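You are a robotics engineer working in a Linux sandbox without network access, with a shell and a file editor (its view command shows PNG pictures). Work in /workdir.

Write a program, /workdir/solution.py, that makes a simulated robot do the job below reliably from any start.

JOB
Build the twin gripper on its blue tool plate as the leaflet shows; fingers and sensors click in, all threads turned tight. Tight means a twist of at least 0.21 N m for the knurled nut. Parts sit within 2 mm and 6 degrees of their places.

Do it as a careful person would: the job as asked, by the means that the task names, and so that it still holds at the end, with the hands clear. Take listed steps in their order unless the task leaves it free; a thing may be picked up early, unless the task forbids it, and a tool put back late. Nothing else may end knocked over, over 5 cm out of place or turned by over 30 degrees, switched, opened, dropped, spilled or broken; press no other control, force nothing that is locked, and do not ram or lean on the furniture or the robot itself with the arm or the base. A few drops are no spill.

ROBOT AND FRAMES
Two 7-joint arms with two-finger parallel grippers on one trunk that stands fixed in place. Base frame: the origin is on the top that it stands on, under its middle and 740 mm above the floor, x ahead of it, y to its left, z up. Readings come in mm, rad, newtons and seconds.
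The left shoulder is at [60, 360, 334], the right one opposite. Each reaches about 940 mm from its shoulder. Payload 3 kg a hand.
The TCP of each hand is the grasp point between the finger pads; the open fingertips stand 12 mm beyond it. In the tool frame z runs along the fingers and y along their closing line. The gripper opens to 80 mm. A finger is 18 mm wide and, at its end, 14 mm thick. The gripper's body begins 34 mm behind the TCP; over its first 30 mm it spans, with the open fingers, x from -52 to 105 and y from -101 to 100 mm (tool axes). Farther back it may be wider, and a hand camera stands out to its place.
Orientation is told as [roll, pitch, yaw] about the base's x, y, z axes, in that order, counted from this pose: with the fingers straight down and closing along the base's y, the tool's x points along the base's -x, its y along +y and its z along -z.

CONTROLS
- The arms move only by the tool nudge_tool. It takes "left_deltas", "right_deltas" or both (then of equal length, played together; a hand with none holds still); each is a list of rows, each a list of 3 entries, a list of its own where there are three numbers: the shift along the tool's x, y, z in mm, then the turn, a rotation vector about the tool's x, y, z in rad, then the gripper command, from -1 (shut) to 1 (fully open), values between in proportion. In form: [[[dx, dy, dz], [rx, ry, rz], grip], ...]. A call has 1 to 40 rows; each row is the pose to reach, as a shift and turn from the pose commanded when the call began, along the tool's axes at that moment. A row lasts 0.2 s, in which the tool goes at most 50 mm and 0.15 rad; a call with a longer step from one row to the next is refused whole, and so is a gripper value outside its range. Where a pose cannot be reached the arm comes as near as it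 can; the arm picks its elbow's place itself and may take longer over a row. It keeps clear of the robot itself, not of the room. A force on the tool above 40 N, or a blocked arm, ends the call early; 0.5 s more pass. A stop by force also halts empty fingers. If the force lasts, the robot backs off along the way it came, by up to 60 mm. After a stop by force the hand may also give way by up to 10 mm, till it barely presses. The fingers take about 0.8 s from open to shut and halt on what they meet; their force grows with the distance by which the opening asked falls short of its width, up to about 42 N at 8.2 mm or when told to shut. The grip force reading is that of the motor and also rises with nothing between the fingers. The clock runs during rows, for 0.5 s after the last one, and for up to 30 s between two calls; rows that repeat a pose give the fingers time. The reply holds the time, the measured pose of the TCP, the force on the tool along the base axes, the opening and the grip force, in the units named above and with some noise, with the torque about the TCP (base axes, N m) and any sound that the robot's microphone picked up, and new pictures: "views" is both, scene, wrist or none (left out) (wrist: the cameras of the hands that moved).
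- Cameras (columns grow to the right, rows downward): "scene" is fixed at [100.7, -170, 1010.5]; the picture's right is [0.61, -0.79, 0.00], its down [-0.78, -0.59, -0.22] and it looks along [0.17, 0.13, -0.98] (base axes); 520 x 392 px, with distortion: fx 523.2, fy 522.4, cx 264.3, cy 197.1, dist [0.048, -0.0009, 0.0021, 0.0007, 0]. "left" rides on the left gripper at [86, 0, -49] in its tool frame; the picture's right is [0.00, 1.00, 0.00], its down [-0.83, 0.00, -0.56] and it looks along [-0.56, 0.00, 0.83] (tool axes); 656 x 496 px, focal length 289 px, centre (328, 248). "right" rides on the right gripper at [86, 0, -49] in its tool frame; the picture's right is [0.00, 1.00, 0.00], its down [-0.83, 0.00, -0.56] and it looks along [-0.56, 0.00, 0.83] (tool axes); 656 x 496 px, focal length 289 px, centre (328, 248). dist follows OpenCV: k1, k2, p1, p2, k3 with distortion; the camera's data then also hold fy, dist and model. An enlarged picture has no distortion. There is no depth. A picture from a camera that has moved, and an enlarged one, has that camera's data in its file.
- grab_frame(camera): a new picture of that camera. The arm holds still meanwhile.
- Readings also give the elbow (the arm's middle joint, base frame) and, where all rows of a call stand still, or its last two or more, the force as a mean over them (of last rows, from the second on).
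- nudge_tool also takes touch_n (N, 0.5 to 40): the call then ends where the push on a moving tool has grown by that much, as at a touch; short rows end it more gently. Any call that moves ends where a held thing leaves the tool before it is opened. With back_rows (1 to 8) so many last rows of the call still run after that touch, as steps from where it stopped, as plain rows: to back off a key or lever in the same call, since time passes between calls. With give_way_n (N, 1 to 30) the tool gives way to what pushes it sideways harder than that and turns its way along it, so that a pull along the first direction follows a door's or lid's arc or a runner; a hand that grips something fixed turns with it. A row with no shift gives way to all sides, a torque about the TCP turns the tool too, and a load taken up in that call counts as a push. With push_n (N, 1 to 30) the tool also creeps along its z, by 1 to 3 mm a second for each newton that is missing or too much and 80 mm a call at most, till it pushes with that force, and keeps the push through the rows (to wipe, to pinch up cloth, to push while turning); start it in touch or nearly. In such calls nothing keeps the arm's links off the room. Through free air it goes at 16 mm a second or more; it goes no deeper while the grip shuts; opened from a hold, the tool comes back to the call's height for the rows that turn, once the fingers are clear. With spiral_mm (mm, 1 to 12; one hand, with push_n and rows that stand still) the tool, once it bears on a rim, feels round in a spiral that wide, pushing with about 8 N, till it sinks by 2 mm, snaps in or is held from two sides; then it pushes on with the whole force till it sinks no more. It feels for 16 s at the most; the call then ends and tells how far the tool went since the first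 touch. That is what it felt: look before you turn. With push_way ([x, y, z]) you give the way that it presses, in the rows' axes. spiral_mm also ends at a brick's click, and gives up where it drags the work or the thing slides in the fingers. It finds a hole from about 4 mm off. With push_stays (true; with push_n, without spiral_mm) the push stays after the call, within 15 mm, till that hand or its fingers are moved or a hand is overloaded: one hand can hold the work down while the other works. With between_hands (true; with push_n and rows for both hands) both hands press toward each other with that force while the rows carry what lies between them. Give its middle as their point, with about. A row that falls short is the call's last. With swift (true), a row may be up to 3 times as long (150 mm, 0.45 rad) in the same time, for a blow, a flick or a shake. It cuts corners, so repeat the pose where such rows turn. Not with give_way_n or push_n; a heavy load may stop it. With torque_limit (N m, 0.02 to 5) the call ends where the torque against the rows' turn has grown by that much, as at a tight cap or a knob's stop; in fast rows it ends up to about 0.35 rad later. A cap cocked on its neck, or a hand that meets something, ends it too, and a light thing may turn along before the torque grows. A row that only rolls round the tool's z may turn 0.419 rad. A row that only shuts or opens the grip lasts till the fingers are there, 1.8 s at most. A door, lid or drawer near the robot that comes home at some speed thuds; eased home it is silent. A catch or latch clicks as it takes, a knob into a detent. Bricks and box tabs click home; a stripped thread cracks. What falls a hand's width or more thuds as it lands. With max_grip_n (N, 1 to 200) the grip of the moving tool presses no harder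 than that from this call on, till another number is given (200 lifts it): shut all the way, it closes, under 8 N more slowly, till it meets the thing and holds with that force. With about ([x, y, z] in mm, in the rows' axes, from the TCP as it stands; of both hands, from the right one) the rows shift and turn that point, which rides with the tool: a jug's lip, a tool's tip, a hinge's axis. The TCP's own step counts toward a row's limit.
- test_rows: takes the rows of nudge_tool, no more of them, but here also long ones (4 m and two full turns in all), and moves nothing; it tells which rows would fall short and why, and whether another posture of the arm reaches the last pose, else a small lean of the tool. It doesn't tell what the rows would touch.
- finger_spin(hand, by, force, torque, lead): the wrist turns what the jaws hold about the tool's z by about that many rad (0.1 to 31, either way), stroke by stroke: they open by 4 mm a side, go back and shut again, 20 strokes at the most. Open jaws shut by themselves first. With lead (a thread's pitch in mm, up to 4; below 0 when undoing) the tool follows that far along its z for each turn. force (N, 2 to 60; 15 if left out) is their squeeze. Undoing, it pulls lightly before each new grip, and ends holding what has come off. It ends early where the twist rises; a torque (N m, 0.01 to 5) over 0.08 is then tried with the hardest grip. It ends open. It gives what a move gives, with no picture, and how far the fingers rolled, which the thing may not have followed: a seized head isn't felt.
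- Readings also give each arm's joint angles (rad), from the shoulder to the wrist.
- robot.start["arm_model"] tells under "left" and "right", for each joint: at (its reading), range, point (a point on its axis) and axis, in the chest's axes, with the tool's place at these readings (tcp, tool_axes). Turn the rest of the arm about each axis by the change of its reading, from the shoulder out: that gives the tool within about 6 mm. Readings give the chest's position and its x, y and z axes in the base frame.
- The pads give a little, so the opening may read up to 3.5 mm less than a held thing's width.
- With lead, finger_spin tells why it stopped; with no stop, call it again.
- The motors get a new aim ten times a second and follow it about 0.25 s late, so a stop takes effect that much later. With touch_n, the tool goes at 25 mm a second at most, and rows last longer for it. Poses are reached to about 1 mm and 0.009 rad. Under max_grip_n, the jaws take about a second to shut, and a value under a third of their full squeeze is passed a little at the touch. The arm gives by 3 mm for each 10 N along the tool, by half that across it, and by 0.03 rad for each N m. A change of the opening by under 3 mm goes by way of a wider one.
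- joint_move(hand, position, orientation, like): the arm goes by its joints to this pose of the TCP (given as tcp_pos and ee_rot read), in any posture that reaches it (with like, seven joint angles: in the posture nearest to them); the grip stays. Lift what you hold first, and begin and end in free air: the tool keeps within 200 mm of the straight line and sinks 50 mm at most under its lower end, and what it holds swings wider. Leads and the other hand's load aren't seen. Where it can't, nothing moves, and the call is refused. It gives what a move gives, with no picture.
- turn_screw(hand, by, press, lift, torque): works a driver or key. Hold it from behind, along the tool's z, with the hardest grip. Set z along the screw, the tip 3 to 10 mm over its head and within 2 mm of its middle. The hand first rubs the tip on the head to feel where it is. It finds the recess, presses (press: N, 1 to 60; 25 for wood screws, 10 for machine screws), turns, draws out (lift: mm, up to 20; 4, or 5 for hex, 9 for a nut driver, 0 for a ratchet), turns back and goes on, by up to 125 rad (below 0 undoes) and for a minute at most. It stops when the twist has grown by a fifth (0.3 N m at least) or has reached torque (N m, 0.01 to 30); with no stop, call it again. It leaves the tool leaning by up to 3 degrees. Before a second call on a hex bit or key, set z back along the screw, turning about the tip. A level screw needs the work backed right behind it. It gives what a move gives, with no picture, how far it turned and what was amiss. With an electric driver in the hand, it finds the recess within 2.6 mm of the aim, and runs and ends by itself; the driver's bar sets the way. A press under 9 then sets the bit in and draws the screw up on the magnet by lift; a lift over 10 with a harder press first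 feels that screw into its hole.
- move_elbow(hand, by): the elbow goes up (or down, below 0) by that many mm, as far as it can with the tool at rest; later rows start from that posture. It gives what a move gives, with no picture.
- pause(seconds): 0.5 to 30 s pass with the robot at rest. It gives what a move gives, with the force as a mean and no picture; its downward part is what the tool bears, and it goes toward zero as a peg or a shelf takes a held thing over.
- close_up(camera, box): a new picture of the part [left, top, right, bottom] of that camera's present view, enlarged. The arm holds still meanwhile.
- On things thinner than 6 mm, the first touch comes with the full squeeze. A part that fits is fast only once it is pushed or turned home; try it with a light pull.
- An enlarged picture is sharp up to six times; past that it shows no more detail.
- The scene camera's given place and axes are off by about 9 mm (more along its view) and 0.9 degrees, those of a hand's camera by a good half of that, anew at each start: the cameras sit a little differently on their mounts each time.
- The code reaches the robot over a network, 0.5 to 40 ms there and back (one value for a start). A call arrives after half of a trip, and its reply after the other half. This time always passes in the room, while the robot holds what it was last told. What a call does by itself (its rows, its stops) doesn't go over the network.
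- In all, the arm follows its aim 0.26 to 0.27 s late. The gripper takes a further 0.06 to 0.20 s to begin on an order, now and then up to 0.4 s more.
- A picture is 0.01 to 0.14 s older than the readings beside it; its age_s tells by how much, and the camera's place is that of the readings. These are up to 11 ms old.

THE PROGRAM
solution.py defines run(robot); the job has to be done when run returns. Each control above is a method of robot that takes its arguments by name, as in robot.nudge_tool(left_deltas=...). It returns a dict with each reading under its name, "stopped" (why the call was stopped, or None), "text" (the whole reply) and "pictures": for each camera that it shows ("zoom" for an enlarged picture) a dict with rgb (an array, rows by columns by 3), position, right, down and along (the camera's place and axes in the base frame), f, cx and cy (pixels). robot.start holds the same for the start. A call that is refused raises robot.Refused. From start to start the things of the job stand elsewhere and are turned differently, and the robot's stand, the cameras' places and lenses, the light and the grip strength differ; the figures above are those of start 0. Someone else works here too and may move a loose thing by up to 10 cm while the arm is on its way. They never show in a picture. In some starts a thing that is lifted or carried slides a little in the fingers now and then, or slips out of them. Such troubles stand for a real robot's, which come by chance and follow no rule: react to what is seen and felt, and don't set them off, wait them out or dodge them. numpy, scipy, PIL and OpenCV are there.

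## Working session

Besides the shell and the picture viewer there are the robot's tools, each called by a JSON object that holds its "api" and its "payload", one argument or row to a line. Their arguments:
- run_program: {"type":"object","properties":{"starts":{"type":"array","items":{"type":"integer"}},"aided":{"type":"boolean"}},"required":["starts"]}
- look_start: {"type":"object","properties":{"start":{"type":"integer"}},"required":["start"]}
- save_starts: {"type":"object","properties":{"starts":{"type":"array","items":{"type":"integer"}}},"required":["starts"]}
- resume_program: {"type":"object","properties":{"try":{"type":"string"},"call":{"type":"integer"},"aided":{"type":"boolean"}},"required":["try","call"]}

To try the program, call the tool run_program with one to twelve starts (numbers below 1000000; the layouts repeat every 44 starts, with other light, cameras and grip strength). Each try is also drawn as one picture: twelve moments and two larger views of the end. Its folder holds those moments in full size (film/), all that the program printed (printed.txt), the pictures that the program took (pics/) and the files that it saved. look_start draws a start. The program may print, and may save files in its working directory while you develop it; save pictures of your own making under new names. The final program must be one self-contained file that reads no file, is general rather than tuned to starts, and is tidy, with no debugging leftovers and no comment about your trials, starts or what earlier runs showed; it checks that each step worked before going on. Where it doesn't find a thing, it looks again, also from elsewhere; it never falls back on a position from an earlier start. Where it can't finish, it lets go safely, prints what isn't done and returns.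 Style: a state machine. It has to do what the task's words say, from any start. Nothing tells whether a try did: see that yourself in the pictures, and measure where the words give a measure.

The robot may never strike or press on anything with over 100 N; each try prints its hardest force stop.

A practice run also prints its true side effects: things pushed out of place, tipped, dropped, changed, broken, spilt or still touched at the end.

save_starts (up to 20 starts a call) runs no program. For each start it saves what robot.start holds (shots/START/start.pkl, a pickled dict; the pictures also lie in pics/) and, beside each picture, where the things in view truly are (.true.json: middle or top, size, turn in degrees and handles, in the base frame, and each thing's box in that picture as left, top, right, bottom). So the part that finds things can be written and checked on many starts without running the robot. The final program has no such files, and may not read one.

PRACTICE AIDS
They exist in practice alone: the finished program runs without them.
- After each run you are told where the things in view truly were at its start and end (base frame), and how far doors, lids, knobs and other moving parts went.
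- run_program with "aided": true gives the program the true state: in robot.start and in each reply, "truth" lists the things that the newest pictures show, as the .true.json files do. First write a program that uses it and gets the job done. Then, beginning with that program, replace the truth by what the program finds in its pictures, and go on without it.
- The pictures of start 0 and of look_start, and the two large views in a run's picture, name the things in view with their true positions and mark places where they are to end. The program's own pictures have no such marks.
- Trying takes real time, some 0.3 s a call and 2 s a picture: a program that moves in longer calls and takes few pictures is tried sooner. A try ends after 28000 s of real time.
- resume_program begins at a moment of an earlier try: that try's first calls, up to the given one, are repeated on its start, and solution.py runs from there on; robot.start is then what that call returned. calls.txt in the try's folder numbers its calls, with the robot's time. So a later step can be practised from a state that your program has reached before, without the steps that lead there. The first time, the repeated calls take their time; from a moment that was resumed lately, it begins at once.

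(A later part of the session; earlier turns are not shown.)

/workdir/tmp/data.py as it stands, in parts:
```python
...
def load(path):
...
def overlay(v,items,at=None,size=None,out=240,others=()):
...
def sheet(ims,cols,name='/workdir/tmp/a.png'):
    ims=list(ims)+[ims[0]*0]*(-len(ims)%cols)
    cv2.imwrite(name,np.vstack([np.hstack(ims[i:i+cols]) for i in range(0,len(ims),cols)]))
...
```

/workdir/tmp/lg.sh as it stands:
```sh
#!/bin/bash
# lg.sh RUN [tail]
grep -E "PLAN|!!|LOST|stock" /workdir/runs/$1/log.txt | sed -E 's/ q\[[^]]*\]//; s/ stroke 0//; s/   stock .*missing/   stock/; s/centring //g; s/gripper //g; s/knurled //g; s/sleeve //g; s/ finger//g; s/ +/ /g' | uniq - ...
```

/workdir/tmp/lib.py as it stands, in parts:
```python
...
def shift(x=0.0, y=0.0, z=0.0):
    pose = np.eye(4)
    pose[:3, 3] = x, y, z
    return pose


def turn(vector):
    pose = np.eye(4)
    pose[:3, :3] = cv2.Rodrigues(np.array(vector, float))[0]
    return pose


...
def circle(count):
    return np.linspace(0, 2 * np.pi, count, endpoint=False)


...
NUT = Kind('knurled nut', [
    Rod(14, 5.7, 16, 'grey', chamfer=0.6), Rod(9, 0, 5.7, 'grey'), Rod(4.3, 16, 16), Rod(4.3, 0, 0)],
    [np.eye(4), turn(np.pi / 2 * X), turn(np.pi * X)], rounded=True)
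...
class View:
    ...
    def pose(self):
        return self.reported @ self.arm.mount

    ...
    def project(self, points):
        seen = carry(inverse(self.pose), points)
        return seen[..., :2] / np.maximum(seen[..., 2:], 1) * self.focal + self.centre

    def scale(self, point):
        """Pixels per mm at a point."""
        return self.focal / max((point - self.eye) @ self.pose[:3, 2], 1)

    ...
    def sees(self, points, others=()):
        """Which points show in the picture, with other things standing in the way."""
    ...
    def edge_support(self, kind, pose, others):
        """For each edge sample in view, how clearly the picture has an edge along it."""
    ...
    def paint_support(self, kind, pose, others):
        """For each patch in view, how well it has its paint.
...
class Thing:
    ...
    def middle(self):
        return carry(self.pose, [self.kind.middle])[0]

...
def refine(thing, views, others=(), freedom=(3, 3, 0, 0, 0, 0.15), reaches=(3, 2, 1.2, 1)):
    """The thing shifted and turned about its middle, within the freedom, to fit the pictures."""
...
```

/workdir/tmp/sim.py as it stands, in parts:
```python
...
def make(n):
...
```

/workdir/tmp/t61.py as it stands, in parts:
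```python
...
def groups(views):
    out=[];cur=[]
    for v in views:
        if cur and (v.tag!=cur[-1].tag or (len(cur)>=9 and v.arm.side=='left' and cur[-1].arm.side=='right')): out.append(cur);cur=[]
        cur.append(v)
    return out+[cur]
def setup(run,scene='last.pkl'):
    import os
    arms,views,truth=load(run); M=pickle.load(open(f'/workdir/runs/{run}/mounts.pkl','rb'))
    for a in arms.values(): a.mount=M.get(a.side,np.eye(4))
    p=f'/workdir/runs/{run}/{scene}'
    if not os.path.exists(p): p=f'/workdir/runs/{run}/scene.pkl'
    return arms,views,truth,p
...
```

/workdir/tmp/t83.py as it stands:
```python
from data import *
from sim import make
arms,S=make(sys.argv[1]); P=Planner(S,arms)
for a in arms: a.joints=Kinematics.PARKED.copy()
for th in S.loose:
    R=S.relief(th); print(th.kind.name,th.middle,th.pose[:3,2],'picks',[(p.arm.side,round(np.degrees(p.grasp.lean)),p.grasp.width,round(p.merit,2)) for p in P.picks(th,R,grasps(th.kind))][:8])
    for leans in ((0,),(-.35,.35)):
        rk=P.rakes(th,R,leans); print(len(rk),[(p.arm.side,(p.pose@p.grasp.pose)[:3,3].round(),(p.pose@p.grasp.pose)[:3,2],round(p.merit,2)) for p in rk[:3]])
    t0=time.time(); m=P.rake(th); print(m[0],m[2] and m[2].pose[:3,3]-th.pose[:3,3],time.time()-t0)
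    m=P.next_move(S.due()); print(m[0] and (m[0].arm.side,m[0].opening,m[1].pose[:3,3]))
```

{"api": "run_program", "payload": {
  "starts": [264,268,270,272,274,276,288,290,298,305,307,346],
  "aided": true
}}

```text
start 264: the program ran to its end; ended at 842 s after 442 calls; force stops 0; side effects: none; picture: runs/034_start264/film.png
truly, at the start (base frame, mm): tool plate middle [330.0, -79.0, 14.0], turned -84.0 degrees; centring bush middle [449.0, -141.0, 10.0], turned -103.0 degrees; gripper body middle [140.0, 127.0, 29.0], turned 112.0 degrees; centring bush middle [481.0, 68.0, 10.0], turned -164.0 degrees; gripper body middle [379.0, 146.0, 29.0], turned 93.0 degrees; knurled nut middle [113.0, -68.0, 8.0], turned -145.0 degrees; vee finger middle [297.0, -308.0, 27.0], turned -135.0 degrees; flat finger middle [475.0, -211.0, 27.0], turned 79.0 degrees; sleeve sensor middle [199.0, -53.0, 29.0], turned 160.0 degrees; knurled nut middle [259.0, 119.0, 8.0], turned -48.0 degrees; vee finger middle [287.0, -414.0, 27.0], turned -153.0 degrees; flat finger middle [124.0, -11.0, 27.0], turned 6.0 degrees; sleeve sensor middle [196.0, -305.0, 29.0], turned 109.0 degrees; leaflet middle [612.0, -107.0, 133.0], turned -90.0 degrees; copper sleeve middle [337.0, 385.0, 39.0], turned 90.0 degrees
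truly, at the end (base frame, mm): tool plate middle [340.0, -93.0, 14.0], turned -88.0 degrees; gripper body middle [327.0, -146.0, 41.0], turned -88.0 degrees; gripper body middle [323.0, -43.0, 41.0], turned -88.0 degrees; knurled nut middle [300.0, -147.0, 28.0], turned 54.0 degrees; vee finger middle [350.0, -29.0, 88.0], turned -87.0 degrees; flat finger middle [355.0, -158.0, 88.0], turned -87.0 degrees; sleeve sensor middle [385.0, -40.0, 33.0], turned 101.0 degrees; knurled nut middle [296.0, -43.0, 28.0], turned -39.0 degrees; vee finger middle [354.0, -133.0, 88.0], turned -87.0 degrees; flat finger middle [350.0, -54.0, 88.0], turned -88.0 degrees; sleeve sensor middle [389.0, -144.0, 33.0], turned 80.0 degrees; guide bridge middle [440.0, 630.0, 19.0], turned -90.0 degrees; leaflet middle [623.0, 630.0, 133.0], turned -90.0 degrees; aluminium sleeve middle [337.0, 425.0, 39.0], turned 90.0 degrees; copper sleeve middle [293.0, 425.0, 39.0], turned 90.0 degrees; copper sleeve middle [337.0, 385.0, 39.0], turned 90.0 degrees
filled 12 moves 13 troubles 0 real=1083 cpu=93

start 268: the program ran to its end; ended at 1029 s after 488 calls; force stops 0; side effects: none; picture: runs/034_start268/film.png
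truly, at the start (base frame, mm): tool plate middle [265.0, -222.0, 14.0], turned -115.0 degrees; centring bush middle [422.0, -189.0, 10.0], turned 149.0 degrees; gripper body middle [259.0, -65.0, 29.0], turned 89.0 degrees; centring bush middle [478.0, -252.0, 10.0], turned 27.0 degrees; knurled nut middle [416.0, -451.0, 8.0], turned 38.0 degrees; vee finger middle [272.0, -356.0, 27.0], turned -97.0 degrees; flat finger middle [113.0, -475.0, 27.0], turned 118.0 degrees; sleeve sensor middle [459.0, -580.0, 29.0], turned -180.0 degrees; knurled nut middle [465.0, -8.0, 8.0], turned -3.0 degrees; vee finger middle [270.0, -535.0, 34.0], turned 13.0 degrees; flat finger middle [417.0, -282.0, 27.0], turned -124.0 degrees; sleeve sensor middle [210.0, -543.0, 29.0], turned -155.0 degrees; leaflet middle [613.0, -349.0, 133.0], turned -88.0 degrees
truly, at the end (base frame, mm): tool plate middle [297.0, -215.0, 14.0], turned -115.0 degrees; gripper body middle [304.0, -162.0, 41.0], turned -115.0 degrees; gripper body middle [261.0, -257.0, 41.0], turned -115.0 degrees; knurled nut middle [237.0, -245.0, 28.0], turned -110.0 degrees; vee finger middle [291.0, -257.0, 88.0], turned -115.0 degrees; flat finger middle [281.0, -280.0, 88.0], turned -115.0 degrees; sleeve sensor middle [361.0, -188.0, 33.0], turned -39.0 degrees; knurled nut middle [281.0, -151.0, 28.0], turned -177.0 degrees; vee finger middle [334.0, -162.0, 88.0], turned -115.0 degrees; flat finger middle [324.0, -184.0, 88.0], turned -114.0 degrees; sleeve sensor middle [318.0, -282.0, 33.0], turned -91.0 degrees; guide bridge middle [440.0, 430.0, 19.0], turned -90.0 degrees; leaflet middle [624.0, 430.0, 133.0], turned -90.0 degrees
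filled 12 moves 18 troubles 0 real=1239 cpu=280

start 270: the program ran to its end; ended at 807 s after 424 calls; force stops 0; side effects: none; picture: runs/034_start270/film.png
truly, at the start (base frame, mm): tool plate middle [309.0, -110.0, 14.0], turned -90.0 degrees; centring bush middle [216.0, -118.0, 10.0], turned 41.0 degrees; gripper body middle [447.0, -59.0, 29.0], turned 140.0 degrees; centring bush middle [159.0, -72.0, 10.0], turned 110.0 degrees; gripper body middle [157.0, 186.0, 29.0], turned 146.0 degrees; knurled nut middle [333.0, 114.0, 8.0], turned -9.0 degrees; vee finger middle [388.0, -332.0, 27.0], turned -6.0 degrees; flat finger middle [379.0, -477.0, 27.0], turned 172.0 degrees; sleeve sensor middle [319.0, -450.0, 29.0], turned 172.0 degrees; knurled nut middle [365.0, 50.0, 8.0], turned 75.0 degrees; vee finger middle [371.0, -276.0, 27.0], turned 140.0 degrees; flat finger middle [102.0, -69.0, 27.0], turned -140.0 degrees; sleeve sensor middle [402.0, -230.0, 29.0], turned -133.0 degrees; leaflet middle [611.0, -130.0, 133.0], turned -90.0 degrees; copper sleeve middle [337.0, 335.0, 39.0], turned 90.0 degrees; aluminium sleeve middle [293.0, 335.0, 39.0], turned 90.0 degrees
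truly, at the end (base frame, mm): tool plate middle [300.0, -105.0, 14.0], turned -92.0 degrees; gripper body middle [287.0, -54.0, 41.0], turned -92.0 degrees; gripper body middle [284.0, -157.0, 41.0], turned -92.0 degrees; knurled nut middle [257.0, -156.0, 28.0], turned -165.0 degrees; vee finger middle [312.0, -146.0, 88.0], turned -91.0 degrees; flat finger middle [313.0, -67.0, 88.0], turned -91.0 degrees; sleeve sensor middle [346.0, -159.0, 33.0], turned -130.0 degrees; knurled nut middle [260.0, -52.0, 28.0], turned -75.0 degrees; vee finger middle [314.0, -42.0, 88.0], turned -92.0 degrees; flat finger middle [311.0, -171.0, 88.0], turned -92.0 degrees; sleeve sensor middle [349.0, -55.0, 33.0], turned 150.0 degrees; guide bridge middle [440.0, 580.0, 19.0], turned -90.0 degrees; leaflet middle [623.0, 580.0, 133.0], turned -90.0 degrees; aluminium sleeve middle [337.0, 375.0, 39.0], turned 90.0 degrees; copper sleeve middle [293.0, 375.0, 39.0], turned 90.0 degrees
filled 12 moves 14 troubles 1 real=830 cpu=77

start 272: the program ran to its end; ended at 1083 s after 559 calls; force stops 0; side effects: none; picture: runs/034_start272/film.png
truly, at the start (base frame, mm): tool plate middle [336.0, -67.0, 14.0], turned -92.0 degrees; centring bush middle [132.0, 36.0, 10.0], turned -13.0 degrees; gripper body middle [412.0, 203.0, 29.0], turned -105.0 degrees; centring bush middle [284.0, 209.0, 10.0], turned 57.0 degrees; gripper body middle [307.0, 112.0, 29.0], turned -143.0 degrees; knurled nut middle [305.0, 341.0, 8.0], turned 171.0 degrees; vee finger middle [438.0, -341.0, 27.0], turned -36.0 degrees; flat finger middle [395.0, -218.0, 27.0], turned 32.0 degrees; sleeve sensor middle [177.0, 14.0, 29.0], turned 175.0 degrees; knurled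 nut middle [440.0, -183.0, 8.0], turned -113.0 degrees; vee finger middle [447.0, -234.0, 27.0], turned 86.0 degrees; flat finger middle [430.0, -281.0, 27.0], turned 91.0 degrees; sleeve sensor middle [229.0, -392.0, 29.0], turned -87.0 degrees; leaflet middle [599.0, -90.0, 133.0], turned -84.0 degrees
truly, at the end (base frame, mm): tool plate middle [328.0, -66.0, 14.0], turned -94.0 degrees; gripper body middle [309.0, -116.0, 41.0], turned -94.0 degrees; gripper body middle [316.0, -13.0, 41.0], turned -94.0 degrees; knurled nut middle [282.0, -115.0, 28.0], turned 106.0 degrees; vee finger middle [344.0, -2.0, 88.0], turned -94.0 degrees; flat finger middle [335.0, -131.0, 88.0], turned -95.0 degrees; sleeve sensor middle [378.0, -17.0, 33.0], turned 111.0 degrees; knurled nut middle [289.0, -11.0, 28.0], turned 34.0 degrees; vee finger middle [337.0, -106.0, 88.0], turned -93.0 degrees; flat finger middle [342.0, -27.0, 88.0], turned -94.0 degrees; sleeve sensor middle [371.0, -121.0, 33.0], turned -122.0 degrees; guide bridge middle [440.0, 630.0, 19.0], turned -90.0 degrees; leaflet middle [623.0, 630.0, 133.0], turned -90.0 degrees; aluminium sleeve middle [337.0, 425.0, 39.0], turned 90.0 degrees; copper sleeve middle [293.0, 425.0, 39.0], turned 90.0 degrees; copper sleeve middle [337.0, 385.0, 39.0], turned 90.0 degrees
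filled 12 moves 16 troubles 1 real=1111 cpu=143

start 274: the program ran to its end; ended at 777 s after 403 calls; force stops 0; side effects: none; picture: runs/034_start274/film.png
truly, at the start (base frame, mm): tool plate middle [206.0, -38.0, 14.0], turned 23.0 degrees; centring bush middle [309.0, 207.0, 10.0], turned -71.0 degrees; gripper body middle [435.0, 215.0, 29.0], turned -48.0 degrees; centring bush middle [433.0, -70.0, 10.0], turned 132.0 degrees; gripper body middle [195.0, 171.0, 29.0], turned -84.0 degrees; knurled nut middle [400.0, 73.0, 8.0], turned -170.0 degrees; vee finger middle [406.0, -308.0, 27.0], turned 67.0 degrees; flat finger middle [151.0, -165.0, 27.0], turned -99.0 degrees; sleeve sensor middle [388.0, -110.0, 29.0], turned 149.0 degrees; knurled nut middle [306.0, 125.0, 8.0], turned 163.0 degrees; vee finger middle [347.0, -169.0, 27.0], turned -141.0 degrees; flat finger middle [421.0, 140.0, 27.0], turned 122.0 degrees; sleeve sensor middle [73.0, -130.0, 29.0], turned 28.0 degrees; leaflet middle [624.0, -60.0, 133.0], turned -90.0 degrees
truly, at the end (base frame, mm): tool plate middle [200.0, -43.0, 14.0], turned 21.0 degrees; gripper body middle [253.0, -39.0, 41.0], turned 21.0 degrees; gripper body middle [156.0, -76.0, 41.0], turned 21.0 degrees; knurled nut middle [263.0, -64.0, 28.0], turned 139.0 degrees; vee finger middle [232.0, -18.0, 88.0], turned 21.0 degrees; flat finger middle [255.0, -9.0, 88.0], turned 21.0 degrees; sleeve sensor middle [232.0, 20.0, 33.0], turned -175.0 degrees; knurled nut middle [166.0, -100.0, 28.0], turned 156.0 degrees; vee finger middle [135.0, -55.0, 88.0], turned 20.0 degrees; flat finger middle [158.0, -46.0, 88.0], turned 21.0 degrees; sleeve sensor middle [134.0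, -17.0, 33.0], turned -12.0 degrees; guide bridge middle [440.0, 630.0, 19.0], turned -90.0 degrees; leaflet middle [623.0, 630.0, 133.0], turned -90.0 degrees; aluminium sleeve middle [337.0, 425.0, 39.0], turned 90.0 degrees; copper sleeve middle [293.0, 425.0, 39.0], turned 90.0 degrees; copper sleeve middle [337.0, 385.0, 39.0], turned 90.0 degrees
filled 12 moves 13 troubles 0 real=758 cpu=81

start 276: the program ran to its end; ended at 735 s after 390 calls; force stops 0; side effects: none; picture: runs/034_start276/film.png
truly, at the start (base frame, mm): tool plate middle [347.0, -25.0, 14.0], turned 103.0 degrees; centring bush middle [156.0, -66.0, 10.0], turned -153.0 degrees; gripper body middle [404.0, 175.0, 29.0], turned 53.0 degrees; centring bush middle [192.0, -210.0, 10.0], turned -24.0 degrees; gripper body middle [200.0, 85.0, 29.0], turned 35.0 degrees; knurled nut middle [172.0, 199.0, 8.0], turned -131.0 degrees; vee finger middle [335.0, -158.0, 27.0], turned -57.0 degrees; flat finger middle [404.0, -407.0, 27.0], turned 2.0 degrees; sleeve sensor middle [342.0, -243.0, 36.0], turned 26.0 degrees; knurled nut middle [220.0, 2.0, 8.0], turned -125.0 degrees; vee finger middle [392.0, -203.0, 27.0], turned -63.0 degrees; flat finger middle [137.0, -233.0, 27.0], turned -68.0 degrees; sleeve sensor middle [405.0, -367.0, 29.0], turned -85.0 degrees; leaflet middle [598.0, 40.0, 133.0], turned -94.0 degrees
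truly, at the end (base frame, mm): tool plate middle [347.0, -25.0, 14.0], turned 103.0 degrees; centring bush middle [347.0, -79.0, 13.0], turned 160.0 degrees; gripper body middle [404.0, 175.0, 29.0], turned 53.0 degrees; centring bush middle [675.0, -278.0, 6.0], turned -83.0 degrees; gripper body middle [200.0, 85.0, 29.0], turned 35.0 degrees; knurled nut middle [172.0, 199.0, 8.0], turned -131.0 degrees; vee finger middle [335.0, -158.0, 27.0], turned -57.0 degrees; flat finger middle [404.0, -407.0, 27.0], turned 2.0 degrees; sleeve sensor middle [342.0, -243.0, 36.0], turned 26.0 degrees; knurled nut middle [220.0, 2.0, 8.0], turned -125.0 degrees; vee finger middle [392.0, -203.0, 27.0], turned -63.0 degrees; flat finger middle [137.0, -233.0, 27.0], turned -68.0 degrees; sleeve sensor middle [405.0, -367.0, 29.0], turned -85.0 degrees; guide bridge middle [440.0, 630.0, 19.0], turned -90.0 degrees; leaflet middle [623.0, 630.0, 133.0], turned -90.0 degrees; aluminium sleeve middle [337.0, 425.0, 39.0], turned 90.0 degrees
filled 1 moves 5 troubles 3 real=789 cpu=207

start 288: the program ran to its end; ended at 972 s after 505 calls; force stops 0; side effects: none; picture: runs/034_start288/film.png
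truly, at the start (base frame, mm): tool plate middle [301.0, -46.0, 14.0], turned -85.0 degrees; centring bush middle [366.0, 205.0, 10.0], turned -22.0 degrees; gripper body middle [313.0, 125.0, 29.0], turned 105.0 degrees; centring bush middle [444.0, -37.0, 10.0], turned 76.0 degrees; gripper body middle [115.0, -72.0, 29.0], turned -76.0 degrees; knurled nut middle [431.0, 18.0, 8.0], turned -59.0 degrees; vee finger middle [199.0, -169.0, 27.0], turned 14.0 degrees; flat finger middle [289.0, -381.0, 8.0], turned -6.0 degrees; sleeve sensor middle [400.0, -194.0, 29.0], turned 130.0 degrees; knurled nut middle [415.0, -97.0, 8.0], turned 66.0 degrees; vee finger middle [154.0, -232.0, 27.0], turned 66.0 degrees; flat finger middle [198.0, -71.0, 27.0], turned -164.0 degrees; sleeve sensor middle [223.0, -312.0, 29.0], turned 167.0 degrees; leaflet middle [624.0, -60.0, 133.0], turned -90.0 degrees
truly, at the end (base frame, mm): tool plate middle [300.0, -50.0, 14.0], turned -88.0 degrees; gripper body middle [287.0, -103.0, 41.0], turned -88.0 degrees; gripper body middle [284.0, 2.0, 41.0], turned -88.0 degrees; knurled nut middle [260.0, -103.0, 28.0], turned -22.0 degrees; vee finger middle [310.0, 15.0, 88.0], turned -88.0 degrees; flat finger middle [311.0, -10.0, 88.0], turned -88.0 degrees; sleeve sensor middle [346.0, 4.0, 33.0], turned -47.0 degrees; knurled nut middle [257.0, 1.0, 28.0], turned 161.0 degrees; vee finger middle [314.0, -89.0, 88.0], turned -89.0 degrees; flat finger middle [315.0, -114.0, 88.0], turned -87.0 degrees; sleeve sensor middle [349.0, -100.0, 33.0], turned 138.0 degrees; copper sleeve middle [337.0, 385.0, 39.0], turned 90.0 degrees
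filled 12 moves 17 troubles 0 real=1096 cpu=132

start 290: the program ran to its end; ended at 959 s after 498 calls; force stops 0; side effects: none; picture: runs/034_start290/film.png
truly, at the start (base frame, mm): tool plate middle [383.0, -84.0, 14.0], turned -154.0 degrees; centring bush middle [191.0, -122.0, 10.0], turned 51.0 degrees; gripper body middle [201.0, 10.0, 29.0], turned -29.0 degrees; centring bush middle [413.0, -228.0, 10.0], turned 173.0 degrees; gripper body middle [204.0, 166.0, 29.0], turned -49.0 degrees; knurled nut middle [300.0, 168.0, 8.0], turned -102.0 degrees; vee finger middle [323.0, -303.0, 27.0], turned -9.0 degrees; flat finger middle [117.0, -97.0, 27.0], turned -111.0 degrees; sleeve sensor middle [133.0, -231.0, 29.0], turned -38.0 degrees; knurled nut middle [404.0, 128.0, 8.0], turned 2.0 degrees; vee finger middle [231.0, -144.0, 27.0], turned -43.0 degrees; flat finger middle [431.0, -403.0, 27.0], turned -3.0 degrees; sleeve sensor middle [239.0, -291.0, 8.0], turned -178.0 degrees; leaflet middle [611.0, -69.0, 133.0], turned -88.0 degrees
truly, at the end (base frame, mm): tool plate middle [386.0, -82.0, 14.0], turned -157.0 degrees; gripper body middle [332.0, -89.0, 41.0], turned -157.0 degrees; gripper body middle [428.0, -48.0, 41.0], turned -157.0 degrees; knurled nut middle [418.0, -23.0, 28.0], turned -149.0 degrees; vee finger middle [354.0, -108.0, 88.0], turned -158.0 degrees; flat finger middle [331.0, -118.0, 88.0], turned -157.0 degrees; sleeve sensor middle [357.0, -146.0, 33.0], turned -164.0 degrees; knurled nut middle [322.0, -64.0, 28.0], turned -51.0 degrees; vee finger middle [450.0, -68.0, 88.0], turned -157.0 degrees; flat finger middle [427.0, -78.0, 88.0], turned -157.0 degrees; sleeve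 sensor middle [452.0, -105.0, 33.0], turned 25.0 degrees; guide bridge middle [440.0, 630.0, 19.0], turned -90.0 degrees; leaflet middle [623.0, 630.0, 133.0], turned -90.0 degrees; aluminium sleeve middle [337.0, 425.0, 39.0], turned 90.0 degrees; copper sleeve middle [293.0, 425.0, 39.0], turned 90.0 degrees; copper sleeve middle [337.0, 385.0, 39.0], turned 90.0 degrees
filled 12 moves 15 troubles 0 real=1172 cpu=131

start 298: the program ran to its end; ended at 842 s after 417 calls; force stops 0; side effects: none; picture: runs/034_start298/film.png
truly, at the start (base frame, mm): tool plate middle [190.0, -54.0, 14.0], turned -154.0 degrees; centring bush middle [357.0, -31.0, 10.0], turned 96.0 degrees; gripper body middle [430.0, 90.0, 29.0], turned 62.0 degrees; centring bush middle [314.0, 199.0, 10.0], turned 112.0 degrees; gripper body middle [473.0, 273.0, 29.0], turned 113.0 degrees; knurled nut middle [362.0, -81.0, 8.0], turned 74.0 degrees; vee finger middle [441.0, -178.0, 27.0], turned -143.0 degrees; flat finger middle [312.0, -179.0, 27.0], turned -174.0 degrees; sleeve sensor middle [407.0, -230.0, 29.0], turned 126.0 degrees; knurled nut middle [339.0, 12.0, 8.0], turned -72.0 degrees; vee finger middle [347.0, -132.0, 27.0], turned -71.0 degrees; flat finger middle [370.0, -177.0, 27.0], turned -26.0 degrees; sleeve sensor middle [113.0, -229.0, 29.0], turned 82.0 degrees; leaflet middle [613.0, -41.0, 133.0], turned -89.0 degrees; copper sleeve middle [337.0, 385.0, 39.0], turned 90.0 degrees; aluminium sleeve middle [293.0, 385.0, 39.0], turned 90.0 degrees
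truly, at the end (base frame, mm): tool plate middle [222.0, -73.0, 14.0], turned -152.0 degrees; gripper body middle [260.0, -36.0, 41.0], turned -152.0 degrees; gripper body middle [168.0, -85.0, 41.0], turned -152.0 degrees; knurled nut middle [248.0, -12.0, 28.0], turned 15.0 degrees; vee finger middle [284.0, -54.0, 88.0], turned -152.0 degrees; flat finger middle [170.0, -114.0, 88.0], turned -152.0 degrees; sleeve sensor middle [290.0, -90.0, 33.0], turned -12.0 degrees; knurled nut middle [156.0, -61.0, 28.0], turned 168.0 degrees; vee finger middle [192.0, -103.0, 88.0], turned -149.0 degrees; flat finger middle [262.0, -66.0, 88.0], turned -152.0 degrees; sleeve sensor middle [198.0, -139.0, 33.0], turned -9.0 degrees; guide bridge middle [440.0, 630.0, 19.0], turned -90.0 degrees; leaflet middle [624.0, 630.0, 133.0], turned -90.0 degrees; aluminium sleeve middle [337.0, 425.0, 39.0], turned 90.0 degrees; copper sleeve middle [293.0, 425.0, 39.0], turned 90.0 degrees; copper sleeve middle [337.0, 385.0, 39.0], turned 90.0 degrees
filled 12 moves 15 troubles 0 real=1071 cpu=123

start 305: the program ran to its end; ended at 805 s after 406 calls; force stops 0; side effects: none; picture: runs/034_start305/film.png
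truly, at the start (base frame, mm): tool plate middle [198.0, -157.0, 14.0], turned 93.0 degrees; centring bush middle [321.0, -93.0, 10.0], turned -153.0 degrees; gripper body middle [205.0, 77.0, 29.0], turned 173.0 degrees; centring bush middle [285.0, -32.0, 10.0], turned 21.0 degrees; gripper body middle [426.0, 174.0, 29.0], turned 12.0 degrees; knurled nut middle [216.0, -296.0, 8.0], turned -176.0 degrees; vee finger middle [461.0, -418.0, 27.0], turned -126.0 degrees; flat finger middle [442.0, -122.0, 27.0], turned 131.0 degrees; sleeve sensor middle [311.0, -225.0, 29.0], turned -20.0 degrees; knurled nut middle [373.0, -186.0, 8.0], turned -25.0 degrees; vee finger middle [432.0, -377.0, 27.0], turned 154.0 degrees; flat finger middle [258.0, -423.0, 31.0], turned 57.0 degrees; sleeve sensor middle [379.0, -320.0, 29.0], turned -39.0 degrees; leaflet middle [619.0, -166.0, 133.0], turned -89.0 degrees
truly, at the end (base frame, mm): tool plate middle [228.0, -169.0, 14.0], turned 94.0 degrees; gripper body middle [240.0, -117.0, 41.0], turned 94.0 degrees; gripper body middle [246.0, -221.0, 41.0], turned 94.0 degrees; knurled nut middle [266.0, -115.0, 28.0], turned 72.0 degrees; vee finger middle [220.0, -235.0, 88.0], turned 94.0 degrees; flat finger middle [219.0, -210.0, 89.0], turned 94.0 degrees; sleeve sensor middle [178.0, -121.0, 33.0], turned 149.0 degrees; knurled nut middle [274.0, -218.0, 28.0], turned -154.0 degrees; vee finger middle [214.0, -131.0, 88.0], turned 94.0 degrees; flat finger middle [212.0, -106.0, 88.0], turned 94.0 degrees; sleeve sensor middle [185.0, -224.0, 33.0], turned 69.0 degrees; guide bridge middle [440.0, 530.0, 19.0], turned -90.0 degrees; leaflet middle [623.0, 530.0, 133.0], turned -90.0 degrees
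filled 12 moves 14 troubles 0 real=824 cpu=102

start 307: the program ran to its end; ended at 921 s after 415 calls; force stops 0; side effects: none; picture: runs/034_start307/film.png
truly, at the start (base frame, mm): tool plate middle [195.0, -215.0, 14.0], turned 5.0 degrees; centring bush middle [371.0, -134.0, 10.0], turned -162.0 degrees; gripper body middle [423.0, 127.0, 29.0], turned -130.0 degrees; centring bush middle [461.0, -368.0, 10.0], turned 111.0 degrees; gripper body middle [105.0, -80.0, 29.0], turned -24.0 degrees; knurled nut middle [265.0, -369.0, 8.0], turned 17.0 degrees; vee finger middle [208.0, -510.0, 27.0], turned -12.0 degrees; flat finger middle [341.0, -345.0, 27.0], turned -22.0 degrees; sleeve sensor middle [397.0, -282.0, 29.0], turned 98.0 degrees; knurled nut middle [454.0, 42.0, 8.0], turned -34.0 degrees; vee finger middle [207.0, -362.0, 27.0], turned 75.0 degrees; flat finger middle [274.0, -612.0, 27.0], turned 16.0 degrees; sleeve sensor middle [411.0, -558.0, 29.0], turned 46.0 degrees; leaflet middle [624.0, -260.0, 133.0], turned -90.0 degrees
truly, at the end (base frame, mm): tool plate middle [234.0, -210.0, 14.0], turned -14.0 degrees; gripper body middle [281.0, -237.0, 41.0], turned -14.0 degrees; gripper body middle [180.0, -211.0, 41.0], turned -14.0 degrees; knurled nut middle [274.0, -263.0, 28.0], turned -87.0 degrees; vee finger middle [208.0, -510.0, 27.0], turned -12.0 degrees; flat finger middle [341.0, -345.0, 27.0], turned -22.0 degrees; sleeve sensor middle [397.0, -282.0, 29.0], turned 98.0 degrees; knurled nut middle [402.0, -53.0, 14.0], turned -178.0 degrees; vee finger middle [207.0, -362.0, 27.0], turned 75.0 degrees; flat finger middle [274.0, -612.0, 27.0], turned 16.0 degrees; sleeve sensor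 middle [411.0, -558.0, 29.0], turned 46.0 degrees; guide bridge middle [440.0, 430.0, 19.0], turned -90.0 degrees; leaflet middle [624.0, 430.0, 133.0], turned -90.0 degrees
filled 5 moves 14 troubles 2 real=1150 cpu=299

start 346: the program ran to its end; ended at 976 s after 489 calls; force stops 0; side effects: none; picture: runs/034_start346/film.png
truly, at the start (base frame, mm): tool plate middle [239.0, -34.0, 14.0], turned 14.0 degrees; gripper body middle [379.0, -207.0, 29.0], turned 109.0 degrees; gripper body middle [373.0, 170.0, 29.0], turned -161.0 degrees; knurled nut middle [421.0, -12.0, 8.0], turned 112.0 degrees; vee finger middle [444.0, -103.0, 27.0], turned -49.0 degrees; flat finger middle [374.0, -329.0, 27.0], turned -114.0 degrees; sleeve sensor middle [203.0, -386.0, 29.0], turned -173.0 degrees; knurled nut middle [114.0, 208.0, 8.0], turned 121.0 degrees; vee finger middle [77.0, -201.0, 8.0], turned -172.0 degrees; flat finger middle [124.0, -210.0, 27.0], turned 73.0 degrees; sleeve sensor middle [269.0, -151.0, 29.0], turned -40.0 degrees; leaflet middle [574.0, -60.0, 133.0], turned -90.0 degrees; copper sleeve middle [287.0, 385.0, 39.0], turned 90.0 degrees; aluminium sleeve middle [287.0, 425.0, 39.0], turned 90.0 degrees; leaflet middle [573.0, 630.0, 133.0], turned -90.0 degrees; aluminium sleeve middle [243.0, 385.0, 39.0], turned 90.0 degrees
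truly, at the end (base frame, mm): tool plate middle [242.0, -33.0, 14.0], turned 10.0 degrees; gripper body middle [194.0, -56.0, 41.0], turned 10.0 degrees; gripper body middle [296.0, -39.0, 41.0], turned 10.0 degrees; knurled nut middle [199.0, -83.0, 28.0], turned 1.0 degrees; vee finger middle [177.0, -32.0, 88.0], turned 10.0 degrees; flat finger middle [304.0, -10.0, 88.0], turned 11.0 degrees; sleeve sensor middle [183.0, 4.0, 33.0], turned -118.0 degrees; knurled nut middle [301.0, -65.0, 28.0], turned 29.0 degrees; vee finger middle [279.0, -14.0, 88.0], turned 10.0 degrees; flat finger middle [202.0, -27.0, 88.0], turned 10.0 degrees; sleeve sensor middle [286.0, 22.0, 33.0], turned 0.0 degrees; leaflet middle [573.0, 630.0, 133.0], turned -90.0 degrees; guide bridge middle [390.0, 630.0, 19.0], turned -90.0 degrees; aluminium sleeve middle [287.0, 425.0, 39.0], turned 90.0 degrees; copper sleeve middle [243.0, 425.0, 39.0], turned 90.0 degrees; copper sleeve middle [287.0, 385.0, 39.0], turned 90.0 degrees
filled 12 moves 16 troubles 1 real=1010 cpu=158
```

```bash
cd /workdir; echo 276; tmp/lg.sh 034_start276 30; echo 307; tmp/lg.sh 034_start307 30
```

```text
276
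== take_stock call 45 t=61 real=46 cpu=5
stock [] []
2  stock ['sensor'] [([342.0, -243.0, 36.0], 4), ([405.0, -367.0, 29.0], 0)]
2  stock [] []
PLAN left bush at [ 192. -210. 10.] up1.0 lean 0 w12 open 25 m0.64 -> the bush on the left m0.42 cpu 19
!! deliver: stopped (left hand): the held thing left the tool; the commanded pose is now the measured one
2  stock [] []
PLAN left bush at [156. -66. 10.] up1.0 lean 15 w12 open 25 m0.33 -> the bush on the left m0.43 cpu 7
PLAN left bush at [ 239. -108. 6.] up0.0 lean 68 w12 open 25 m0.14 -> [452. 242.] m0.61 cpu 41
LOST bush [ 238. -109. 6.] true [250.0, -195.0, 6.0] tilt 90
!! grip: thes did not get the bush
2  stock [] []
PLAN left bush at [ 250. -195. 6.] up0.0 lean 90 w19 open 32 m0.11 -> [ 470. -280.] m0.76 cpu 8
PLAN right bush at [ 480. -281. 6.] up0.0 lean 68 w12 open 25 m0.21 -> [ 480. -384.] m0.62 cpu 4
!! deliver: the bush is not in thes
10  stock ['bush'] [([347.0, -79.0, 13.0], 0), ([675.0, -278.0, 6.0], 90)]
307
== take_stock call 50 t=66 real=50 cpu=5
2  stock [] []
PLAN left bush at [ 370. -134. 10.] up1.0 lean 0 w12 open 25 m0.70 -> the bush on the right m0.42 cpu 18
PLAN right bush at [ 460. -366. 10.] up1.0 lean 8 w12 open 25 m0.97 -> [286. 14.] m1.00 cpu 12
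PLAN left bush at [287. 15. 10.] up1.0 lean 0 w12 open 25 m0.70 -> the bush on the left m0.38 cpu 6
!! deliver: the bush is not in thes
2  stock [] []
PLAN left bush at [ 140. -209. 17.] up0.3 lean 90 w12 open 25 m0.16 -> [398. -82.] m1.00 cpu 25
PLAN right bush at [397. -94. 6.] up0.0 lean 68 w12 open 25 m0.25 -> [278. 18.] m0.62 cpu 5
PLAN left bush at [278. 18. 10.] up1.0 lean 0 w12 open 25 m0.70 -> the bush on the left m0.38 cpu 2
PLAN left body at [423. 128. 29.] up1.0 lean 0 w46 open 59 m0.80 -> the body on the right m0.96 cpu 4
PLAN left body at [106. -81. 29.] up1.0 lean 30 w28 open 41 m0.72 -> the body on the left m0.51 cpu 2
PLAN left nut at [454. 43. 8.] up1.0 lean 0 w28 open 41 m1.00 -> the nut on the right m0.36 stroke 60 cpu 3
!! deliver: the nut is not in thes
stock [] []
PLAN left nut at [ 265. -369. 8.] up1.0 lean 0 w28 open 41 m0.29 -> the nut on the right m0.44 stroke 60 cpu 5
PLAN left body at [ 248. -225. 41.] up1.0 lean 0 w28 open 41 m0.44 -> the body on the right m0.45 cpu 15
PLAN left body at [ 251. -225. 41.] up1.0 lean 0 w28 open 41 m0.44 -> the body on the right m0.45 cpu 16
PLAN left nut at [516. 40. 8.] up-1.0 lean 158 w28 open 41 m0.10 -> [396. -44.] m0.55 cpu 42
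LOST nut [396. -52. 14.] true [402.0, -53.0, 14.0] tilt 90
stock [] []
stock ['nut'] [([274.0, -263.0, 28.0], 0), ([402.0, -53.0, 14.0], 90)]
stock [] []
stock ['nut'] [([274.0, -263.0, 28.0], 0), ([402.0, -53.0, 14.0], 90)]
2  stock [] []
```

```bash
cd /workdir/tmp; timeout 300 python t83.py /workdir/runs/034_start307/last.pkl 2>&1 | grep -A5 nut | cut -c1-400; cat > t86.py <<'EOF'
from t61 import *
arms,views,truth,p=setup('034_start276')
vs=[v for v in views if v.tag=='find' and v.sees(np.array([[675,-278,6.]]))[0]]
vs.sort(key=lambda v:-v.scale(np.array([675,-278,6.])))
print([(v.n,round(v.scale(np.array([675,-278,6.])),2)) for v in vs[:8]])
ims=[]
for v in vs[:2]:
    im=v.rgb[:,:,::-1].copy()
    for x in (660,700,750):
        for y in range(-450,100,25): cv2.circle(im,tuple(v.project(np.array([[x,y,0.]]))[0].round().astype(int)),1,(0,0,255),-1)
    cv2.circle(im,tuple(v.project(np.array([[675,-278,6.]]))[0].round().astype(int)),16,(255,0,255),1); ims.append(im[::-1,::-1])
sheet(ims,2)
EOF
python t86.py
```

```text
knurled nut [364.22 207.03  10.85] [-0.12 -0.21 -0.97] picks []
0 []
0 []
0.0 None 1.0219249725341797
None
[(190, np.float64(1.16)), (194, np.float64(0.98)), (306, np.float64(0.83)), (232, np.float64(0.82)), (256, np.float64(0.82)), (356, np.float64(0.82)), (380, np.float64(0.82)), (282, np.float64(0.82))]
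```

View /workdir/tmp/a.png

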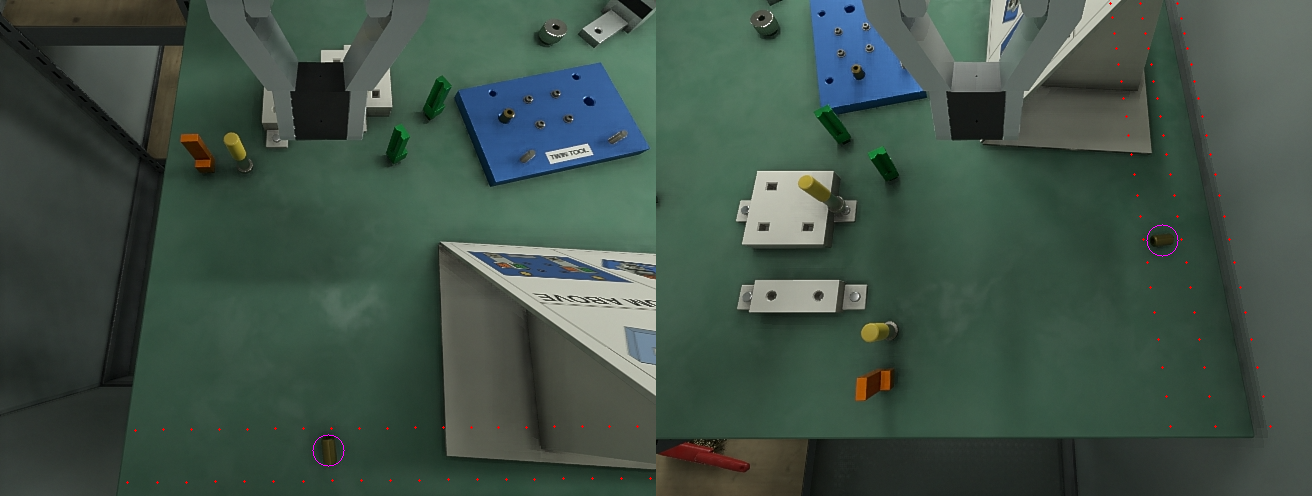

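```bash
cd /workdir/tmp; cat t74.py; cat ../src/f_search.py; tail -40 ../runs/034_start307/log.txt | cut -c1-210
```

```text
from t61 import *
import warnings; warnings.simplefilter('ignore')
for run in sys.argv[1:]:
  arms,views,truth,p=setup(run)
  for g in groups(views)[-11:]:
    if g[0].tag not in('find',): continue
    _,S=make(p); t0=time.time(); vol=Volume(g,*Scene.AREA,S.relief())
    print(run,g[0].n,len(g),[k.name for k in PARTS if S.missing(k)>0],'found',[(t.middle.round().tolist(),round(t.rating,2),round(float(t.pose[2,2]),1)) for t in S.search(vol)],round(time.time()-t0),flush=True)


# ---------------------------------------------------------------- finding things

FOUND, PLAIN = 0.6, 0.74  # the ratings from which a thing counts as seen, and as plainly seen


@dataclass(eq=False)
class Thing:
    kind: Kind
    pose: np.ndarray
    rating: float = 0.0

    @property
    def middle(self):
        return carry(self.pose, [self.kind.middle])[0]

    @property
    def points(self):
        return carry(self.pose, self.kind.points)

    @property
    def plain(self):
        """Whether it was clearly seen, and stands or lies squarely on the table."""
        return self.rating > PLAIN and any(abs(self.pose[2] - rest[2]).max() < 0.01 for rest in self.kind.rests)

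    def overlap(self, other):
        """The share of the smaller thing that is inside the larger one."""
        if np.linalg.norm(self.middle - other.middle) > self.kind.radius + other.kind.radius:
            return 0.0
        small, large = sorted((self, other), key=lambda thing: thing.kind.radius)
        return large.kind.holds(carry(inverse(large.pose), small.points), 0.3).mean()


def rate(kind, pose, views, others=()):
    """How well the pictures bear out a thing at a pose: about 0.8 if it is there, None if it is hidden."""
    edges = np.concatenate([view.edge_support(kind, pose, others) for view in views])
    paints = np.concatenate([view.paint_support(kind, pose, others) for view in views])
    if len(edges) < 20 or len(paints) < 4:
        return None
    return float(np.sqrt(max(edges.mean(), 0) * paints.mean()))


def refine(thing, views, others=(), freedom=(3, 3, 0, 0, 0, 0.15), reaches=(3, 2, 1.2, 1)):
    """The thing shifted and turned about its middle, within the freedom, to fit the pictures."""
    middle = thing.middle
    free = np.flatnonzero(freedom)

    def model(numbers, _=None):
        six = np.zeros(6)
        six[free] = numbers
        return shift(*middle) @ twist(six) @ shift(*-middle) @ thing.pose

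    views = [view for view in views if view.sees(carry(thing.pose, thing.kind.coarse)).any()]
    if not views:
        return Thing(thing.kind, thing.pose)
    pose = model(fit(thing.kind, views, model, np.array(freedom)[free], reaches, others))
    return Thing(thing.kind, pose, rate(thing.kind, pose, views, others) or 0.0)


def peaks(scores, least, span):
    """The cells that have the highest score within a span, the highest first."""
    cells = np.argwhere((scores == cv2.dilate(scores, np.ones((span, span), np.uint8))) & (scores > least))
    return sorted(map(tuple, cells), key=lambda cell: -scores[cell])


class Volume:
    """The mean of what several pictures show at each point of a grid above the table, but for what a relief hides."""
    LEVEL = 4.0
    LEVELS = 33
    BORDER = 56  # cells
    FULL = 16    # the whole number that stands for one in the maps

    def __init__(self, views, low, high, relief=None):
        first, last = (np.array(Relief.cells(np.array(corner))) for corner in (low, high))
        self.window = tuple(slice(a, b) for a, b in zip(first, last))
        self.places = np.dstack([place[self.window] for place in Relief.places()])
        self.shape = self.places.shape[:2]
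        self.views, self.relief, self.layers = views, relief or Relief(), {}
        surface = self.relief.surface()
        self.skylines = [view.skyline(surface) for view in views]

    def near(self, point, reach):
        return Volume(self.views, point[:2] - reach, point[:2] + reach, self.relief)

    def paint(self, name, height):
        inner = slice(self.BORDER, -self.BORDER)
        return self.layer(round(height / self.LEVEL))[PAINTS.index(name), inner, inner] / self.FULL

    def layer(self, level):
        if level not in self.layers:
            self.layers[level] = self.make_layer(level)
        return self.layers[level]

    def make_layer(self, level):
        """One map for each paint and two for the edges, with a blank border."""
        points = np.dstack([self.places, np.full(self.shape, level * self.LEVEL)])
        total, count = np.zeros(self.shape + (len(PAINTS) + 2,), np.float32), np.zeros(self.shape, np.float32)
        for view, skyline in zip(self.views, self.skylines):
            pixels = view.project(points)
            seen = cv2.erode(sample(view.free, pixels), np.ones((3, 3), np.uint8))
            seen *= np.maximum(sample(skyline, pixels), self.relief.heights[self.window]) < level * self.LEVEL + 3
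            paints, edges = sample(view.paints, pixels) / np.float32(255), edge_field(sample(view.tone, pixels), 0.35)
            total += np.dstack([paints, edges]) * seen[..., None]
            count += seen
        maps = np.moveaxis(np.rint(self.FULL * total / (count[..., None] + 0.2)), -1, 0).astype(np.int16)
        return np.pad(maps, ((0, 0), (self.BORDER,) * 2, (self.BORDER,) * 2))

    def gather(self, points, channels, weights):
        """For a thing at each place, the weighted sum of the maps at its samples."""
        cells = np.rint(points / (Relief.CELL, Relief.CELL, self.LEVEL)).astype(int)
        cells = np.clip(cells + (self.BORDER, self.BORDER, 0), 0, (2 * self.BORDER, 2 * self.BORDER, self.LEVELS - 1))
        total = np.zeros(self.shape, np.int16)
        for (i, j, level), channel, weight in zip(cells, channels, np.rint(self.FULL * weights).astype(np.int16)):
            if weight:
                total += weight * self.layer(int(level))[channel, i:i + self.shape[0], j:j + self.shape[1]]
        return total / np.float32(self.FULL ** 2)

    def match(self, pose, edges, patches):
        """For each place how well a thing with these samples would fit there."""
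        points, (dx, dy, _) = carry(pose, edges[:, :3]), pose[:3, :3] @ edges[:, 3:].T
        channels = np.repeat([len(PAINTS), len(PAINTS) + 1], len(edges))
        along = self.gather(np.vstack([points, points]), channels, np.r_[dx ** 2 - dy ** 2, -2 * dx * dy])
        painted = self.gather(carry(pose, patches[:, :3]), patches[:, 6].astype(int), np.ones(len(patches)))
        return np.maximum(along, 0) * painted / np.float32(len(edges) * len(patches))

    def candidates(self, kind, rest, count):
        """The likeliest poses for a thing that rests in the given way, by what shows of it from above."""
        upright = kind.rounded and abs(rest[2, 2]) > 0.99
        poses = [turn(yaw * Z) @ rest for yaw in circle(1 if upright else int(np.clip(kind.radius, 16, 60)) // 2 * 2)]
        eye = carry(inverse(rest), [3000 * Z])[0]
        edges, patches = kind.visible_edges(eye), kind.visible_patches(eye)
        best, best_pose = np.zeros(self.shape, np.float32), np.zeros(self.shape, np.uint8)
        for number, pose in enumerate(poses):
            scores = self.match(pose, edges[::len(edges) // 90 + 1], patches[::len(patches) // 50 + 1])
            best_pose[scores > best] = number
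            np.maximum(best, scores, out=best)
        return [Thing(kind, shift(*self.places[peak]) @ poses[best_pose[peak]], np.sqrt(best[peak]))
                for peak in peaks(best, 0.04, 7)[:count]]

    def blobs(self, open_mat):
        """The places on the free mat where the pictures show something, the plainest first."""
        free = (cv2.erode(open_mat.astype(np.uint8), np.ones((7, 7), np.uint8)) > 0) & (self.relief.widen(4) < 0)
        something = cv2.GaussianBlur(self.paint('not mat', 4) * free[self.window], (0, 0), 2.5)
        return [self.places[peak] for peak in peaks(something, 0.25, 21)]
== set_down call 328 t=701 real=922 cpu=203
      hold [-0.3 -0.2 -0.4  0.   0.2  0. ] s=0.64 true-est [-0.5 -1.   1.1] tilt 105
   mv#329  part-place [ 1.4 -2.4 10.6] F [ 0.5  1.  -0.4] w26.5 sq27 
   mv#330 touch2.5 part-place [ 0.3 -3.7  3.1] F [-0.2  0.  -0.8] w26.5 sq27 row 13 (left): touch was asked; the commanded pose
   mv#331  part-place [ 0.3 -3.6  3.1] F [ 0.2 -0.1 -0.1] w40.8 sq0 
   mv#332  tool [ 75.4  -1.5 -24.   -0.2 -15.6  -0.1] F [-0.7 -0.3 -0.8] w40.8 sq0 
   LOST knurled nut [396. -52.  14.] true [402.0, -53.0, 14.0] tilt 90
== choose call 334 t=708 real=928 cpu=203
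== find call 334 t=708 real=928 cpu=203
      seated knurled nut dz 0.81 r=0.00 true [20.0, 36.0] yaw -87.0 off 104
   stock plate0.89 sensor0.82 flat0.81 sensor0.66 vee0.80 vee0.79 flat0.78 nut0.62 stand0.90 stand0.91 missing [] []
== confirm call 342 t=720 real=943 cpu=210
      seated knurled nut dz 0.00 r=0.00 true [20.0, 36.0] yaw -87.0 off 104
   stock plate0.89 sensor0.82 flat0.81 sensor0.66 vee0.80 vee0.79 flat0.78 stand0.90 stand0.91 missing ['knurled nut'] [([274.0, -263.0, 28.0], 0), ([402.0, -53.0, 14.0], 90)]
== confirm call 348 t=737 real=965 cpu=217
== choose call 348 t=737 real=965 cpu=217
== find call 348 t=737 real=965 cpu=217
      seated knurled nut dz -2.32 r=0.40 true [20.0, 36.0] yaw -87.0 off 104
   stock plate0.89 sensor0.82 flat0.81 sensor0.66 vee0.80 vee0.79 flat0.78 nut0.70 stand0.90 stand0.91 missing [] []
== confirm call 375 t=777 real=1025 cpu=241
      seated knurled nut dz 0.00 r=0.00 true [20.0, 36.0] yaw -87.0 off 104
   stock plate0.89 sensor0.82 flat0.81 sensor0.66 vee0.80 vee0.79 flat0.78 stand0.90 stand0.91 missing ['knurled nut'] [([274.0, -263.0, 28.0], 0), ([402.0, -53.0, 14.0], 90)]
== confirm call 381 t=817 real=1055 cpu=250
== choose call 381 t=817 real=1055 cpu=250
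== find call 381 t=817 real=1055 cpu=250
      seated knurled nut dz 3.53 r=0.33 true [20.0, 36.0] yaw -87.0 off 104
   stock plate0.89 sensor0.82 flat0.81 sensor0.66 vee0.80 vee0.79 flat0.78 nut0.68 stand0.90 stand0.91 missing [] []
== confirm call 409 t=862 real=1107 cpu=277
      seated knurled nut dz 0.00 r=0.00 true [20.0, 36.0] yaw -87.0 off 104
   stock plate0.89 sensor0.82 flat0.81 sensor0.66 vee0.80 vee0.79 flat0.78 nut0.69 stand0.90 stand0.91 missing [] []
== confirm call 415 t=895 real=1127 cpu=285
== choose call 415 t=895 real=1127 cpu=285
== finish call 415 t=895 real=1142 cpu=299
   .. not done: the knurled nut on the left
   .. not done: the sleeve sensor on the left
   .. not done: the sleeve sensor on the right
   .. not done: the vee finger on the left
   .. not done: the vee finger on the right
   .. not done: the flat finger on the left
   .. not done: the flat finger on the right
```

```bash
cd /workdir/tmp; cat > t87.py <<'EOF'
from t61 import *
import warnings; warnings.simplefilter('ignore')
run='034_start307'
arms,views,truth,p=setup(run); _,S=make(p); S.loose=[t for t in S.loose if t.kind is not NUT]
H=pickle.load(open(f'/workdir/runs/{run}/hist.pkl','rb'))
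for h in H[-8:]: print(h[0],h[1],[(n.split()[-1],q[:3,3].round(),q[2,2].round(2)) for n,q in h[2] if 'nut' in n])
ims=[]
for g in groups(views):
    if g[0].n<333: continue
    best=max((refine(Thing(NUT,shift(402,-53)@turn(y*Z)@NUT.rests[1]),g,S.things,(4,4,0,0,0,.25),(4,3,2,1.2,1)) for y in circle(12)),key=lambda t:t.rating)
    e=np.concatenate([v.edge_support(NUT,best.pose,S.things) for v in g]); pa=np.concatenate([v.paint_support(NUT,best.pose,S.things) for v in g])
    print(g[0].tag,g[0].n,len(g),best.middle,best.pose[:3,2],round(best.rating,2),len(e),e.mean().round(2),len(pa),pa.mean().round(2))
    if g[0].n<350: ims+=[overlay(v,[(NUT,best.pose)],best.middle,70,300) for v in g if v.sees(best.middle[None])[0]]
sheet(ims[:8],4)
EOF
python t87.py
```

```text
334 choose []
334 find []
348 choose []
348 find []
381 choose []
381 find []
415 choose [('nut', array([365., 209.,  19.]), np.float64(-0.97))]
415 finish [('nut', array([365., 209.,  19.]), np.float64(-0.97))]
find 337 3 [402.68 -52.47  13.97] [ 0.01 -1.    0.  ] 0.59 258 0.34 140 1.0
confirm 343 3 [402.   -53.    13.97] [ 0. -1.  0.] 0.0 0 nan 0 nan
find 351 11 [401.82 -52.07  13.97] [ 0.01 -1.    0.  ] 0.62 347 0.4 148 0.96
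confirm 376 3 [402.   -53.    13.97] [ 0. -1.  0.] 0.0 0 nan 0 nan
find 385 11 [402.58 -52.75  13.97] [-0.02 -1.    0.  ] 0.57 466 0.36 183 0.92
confirm 410 3 [402.   -53.    13.97] [ 0. -1.  0.] 0.0 0 nan 0 nan
```

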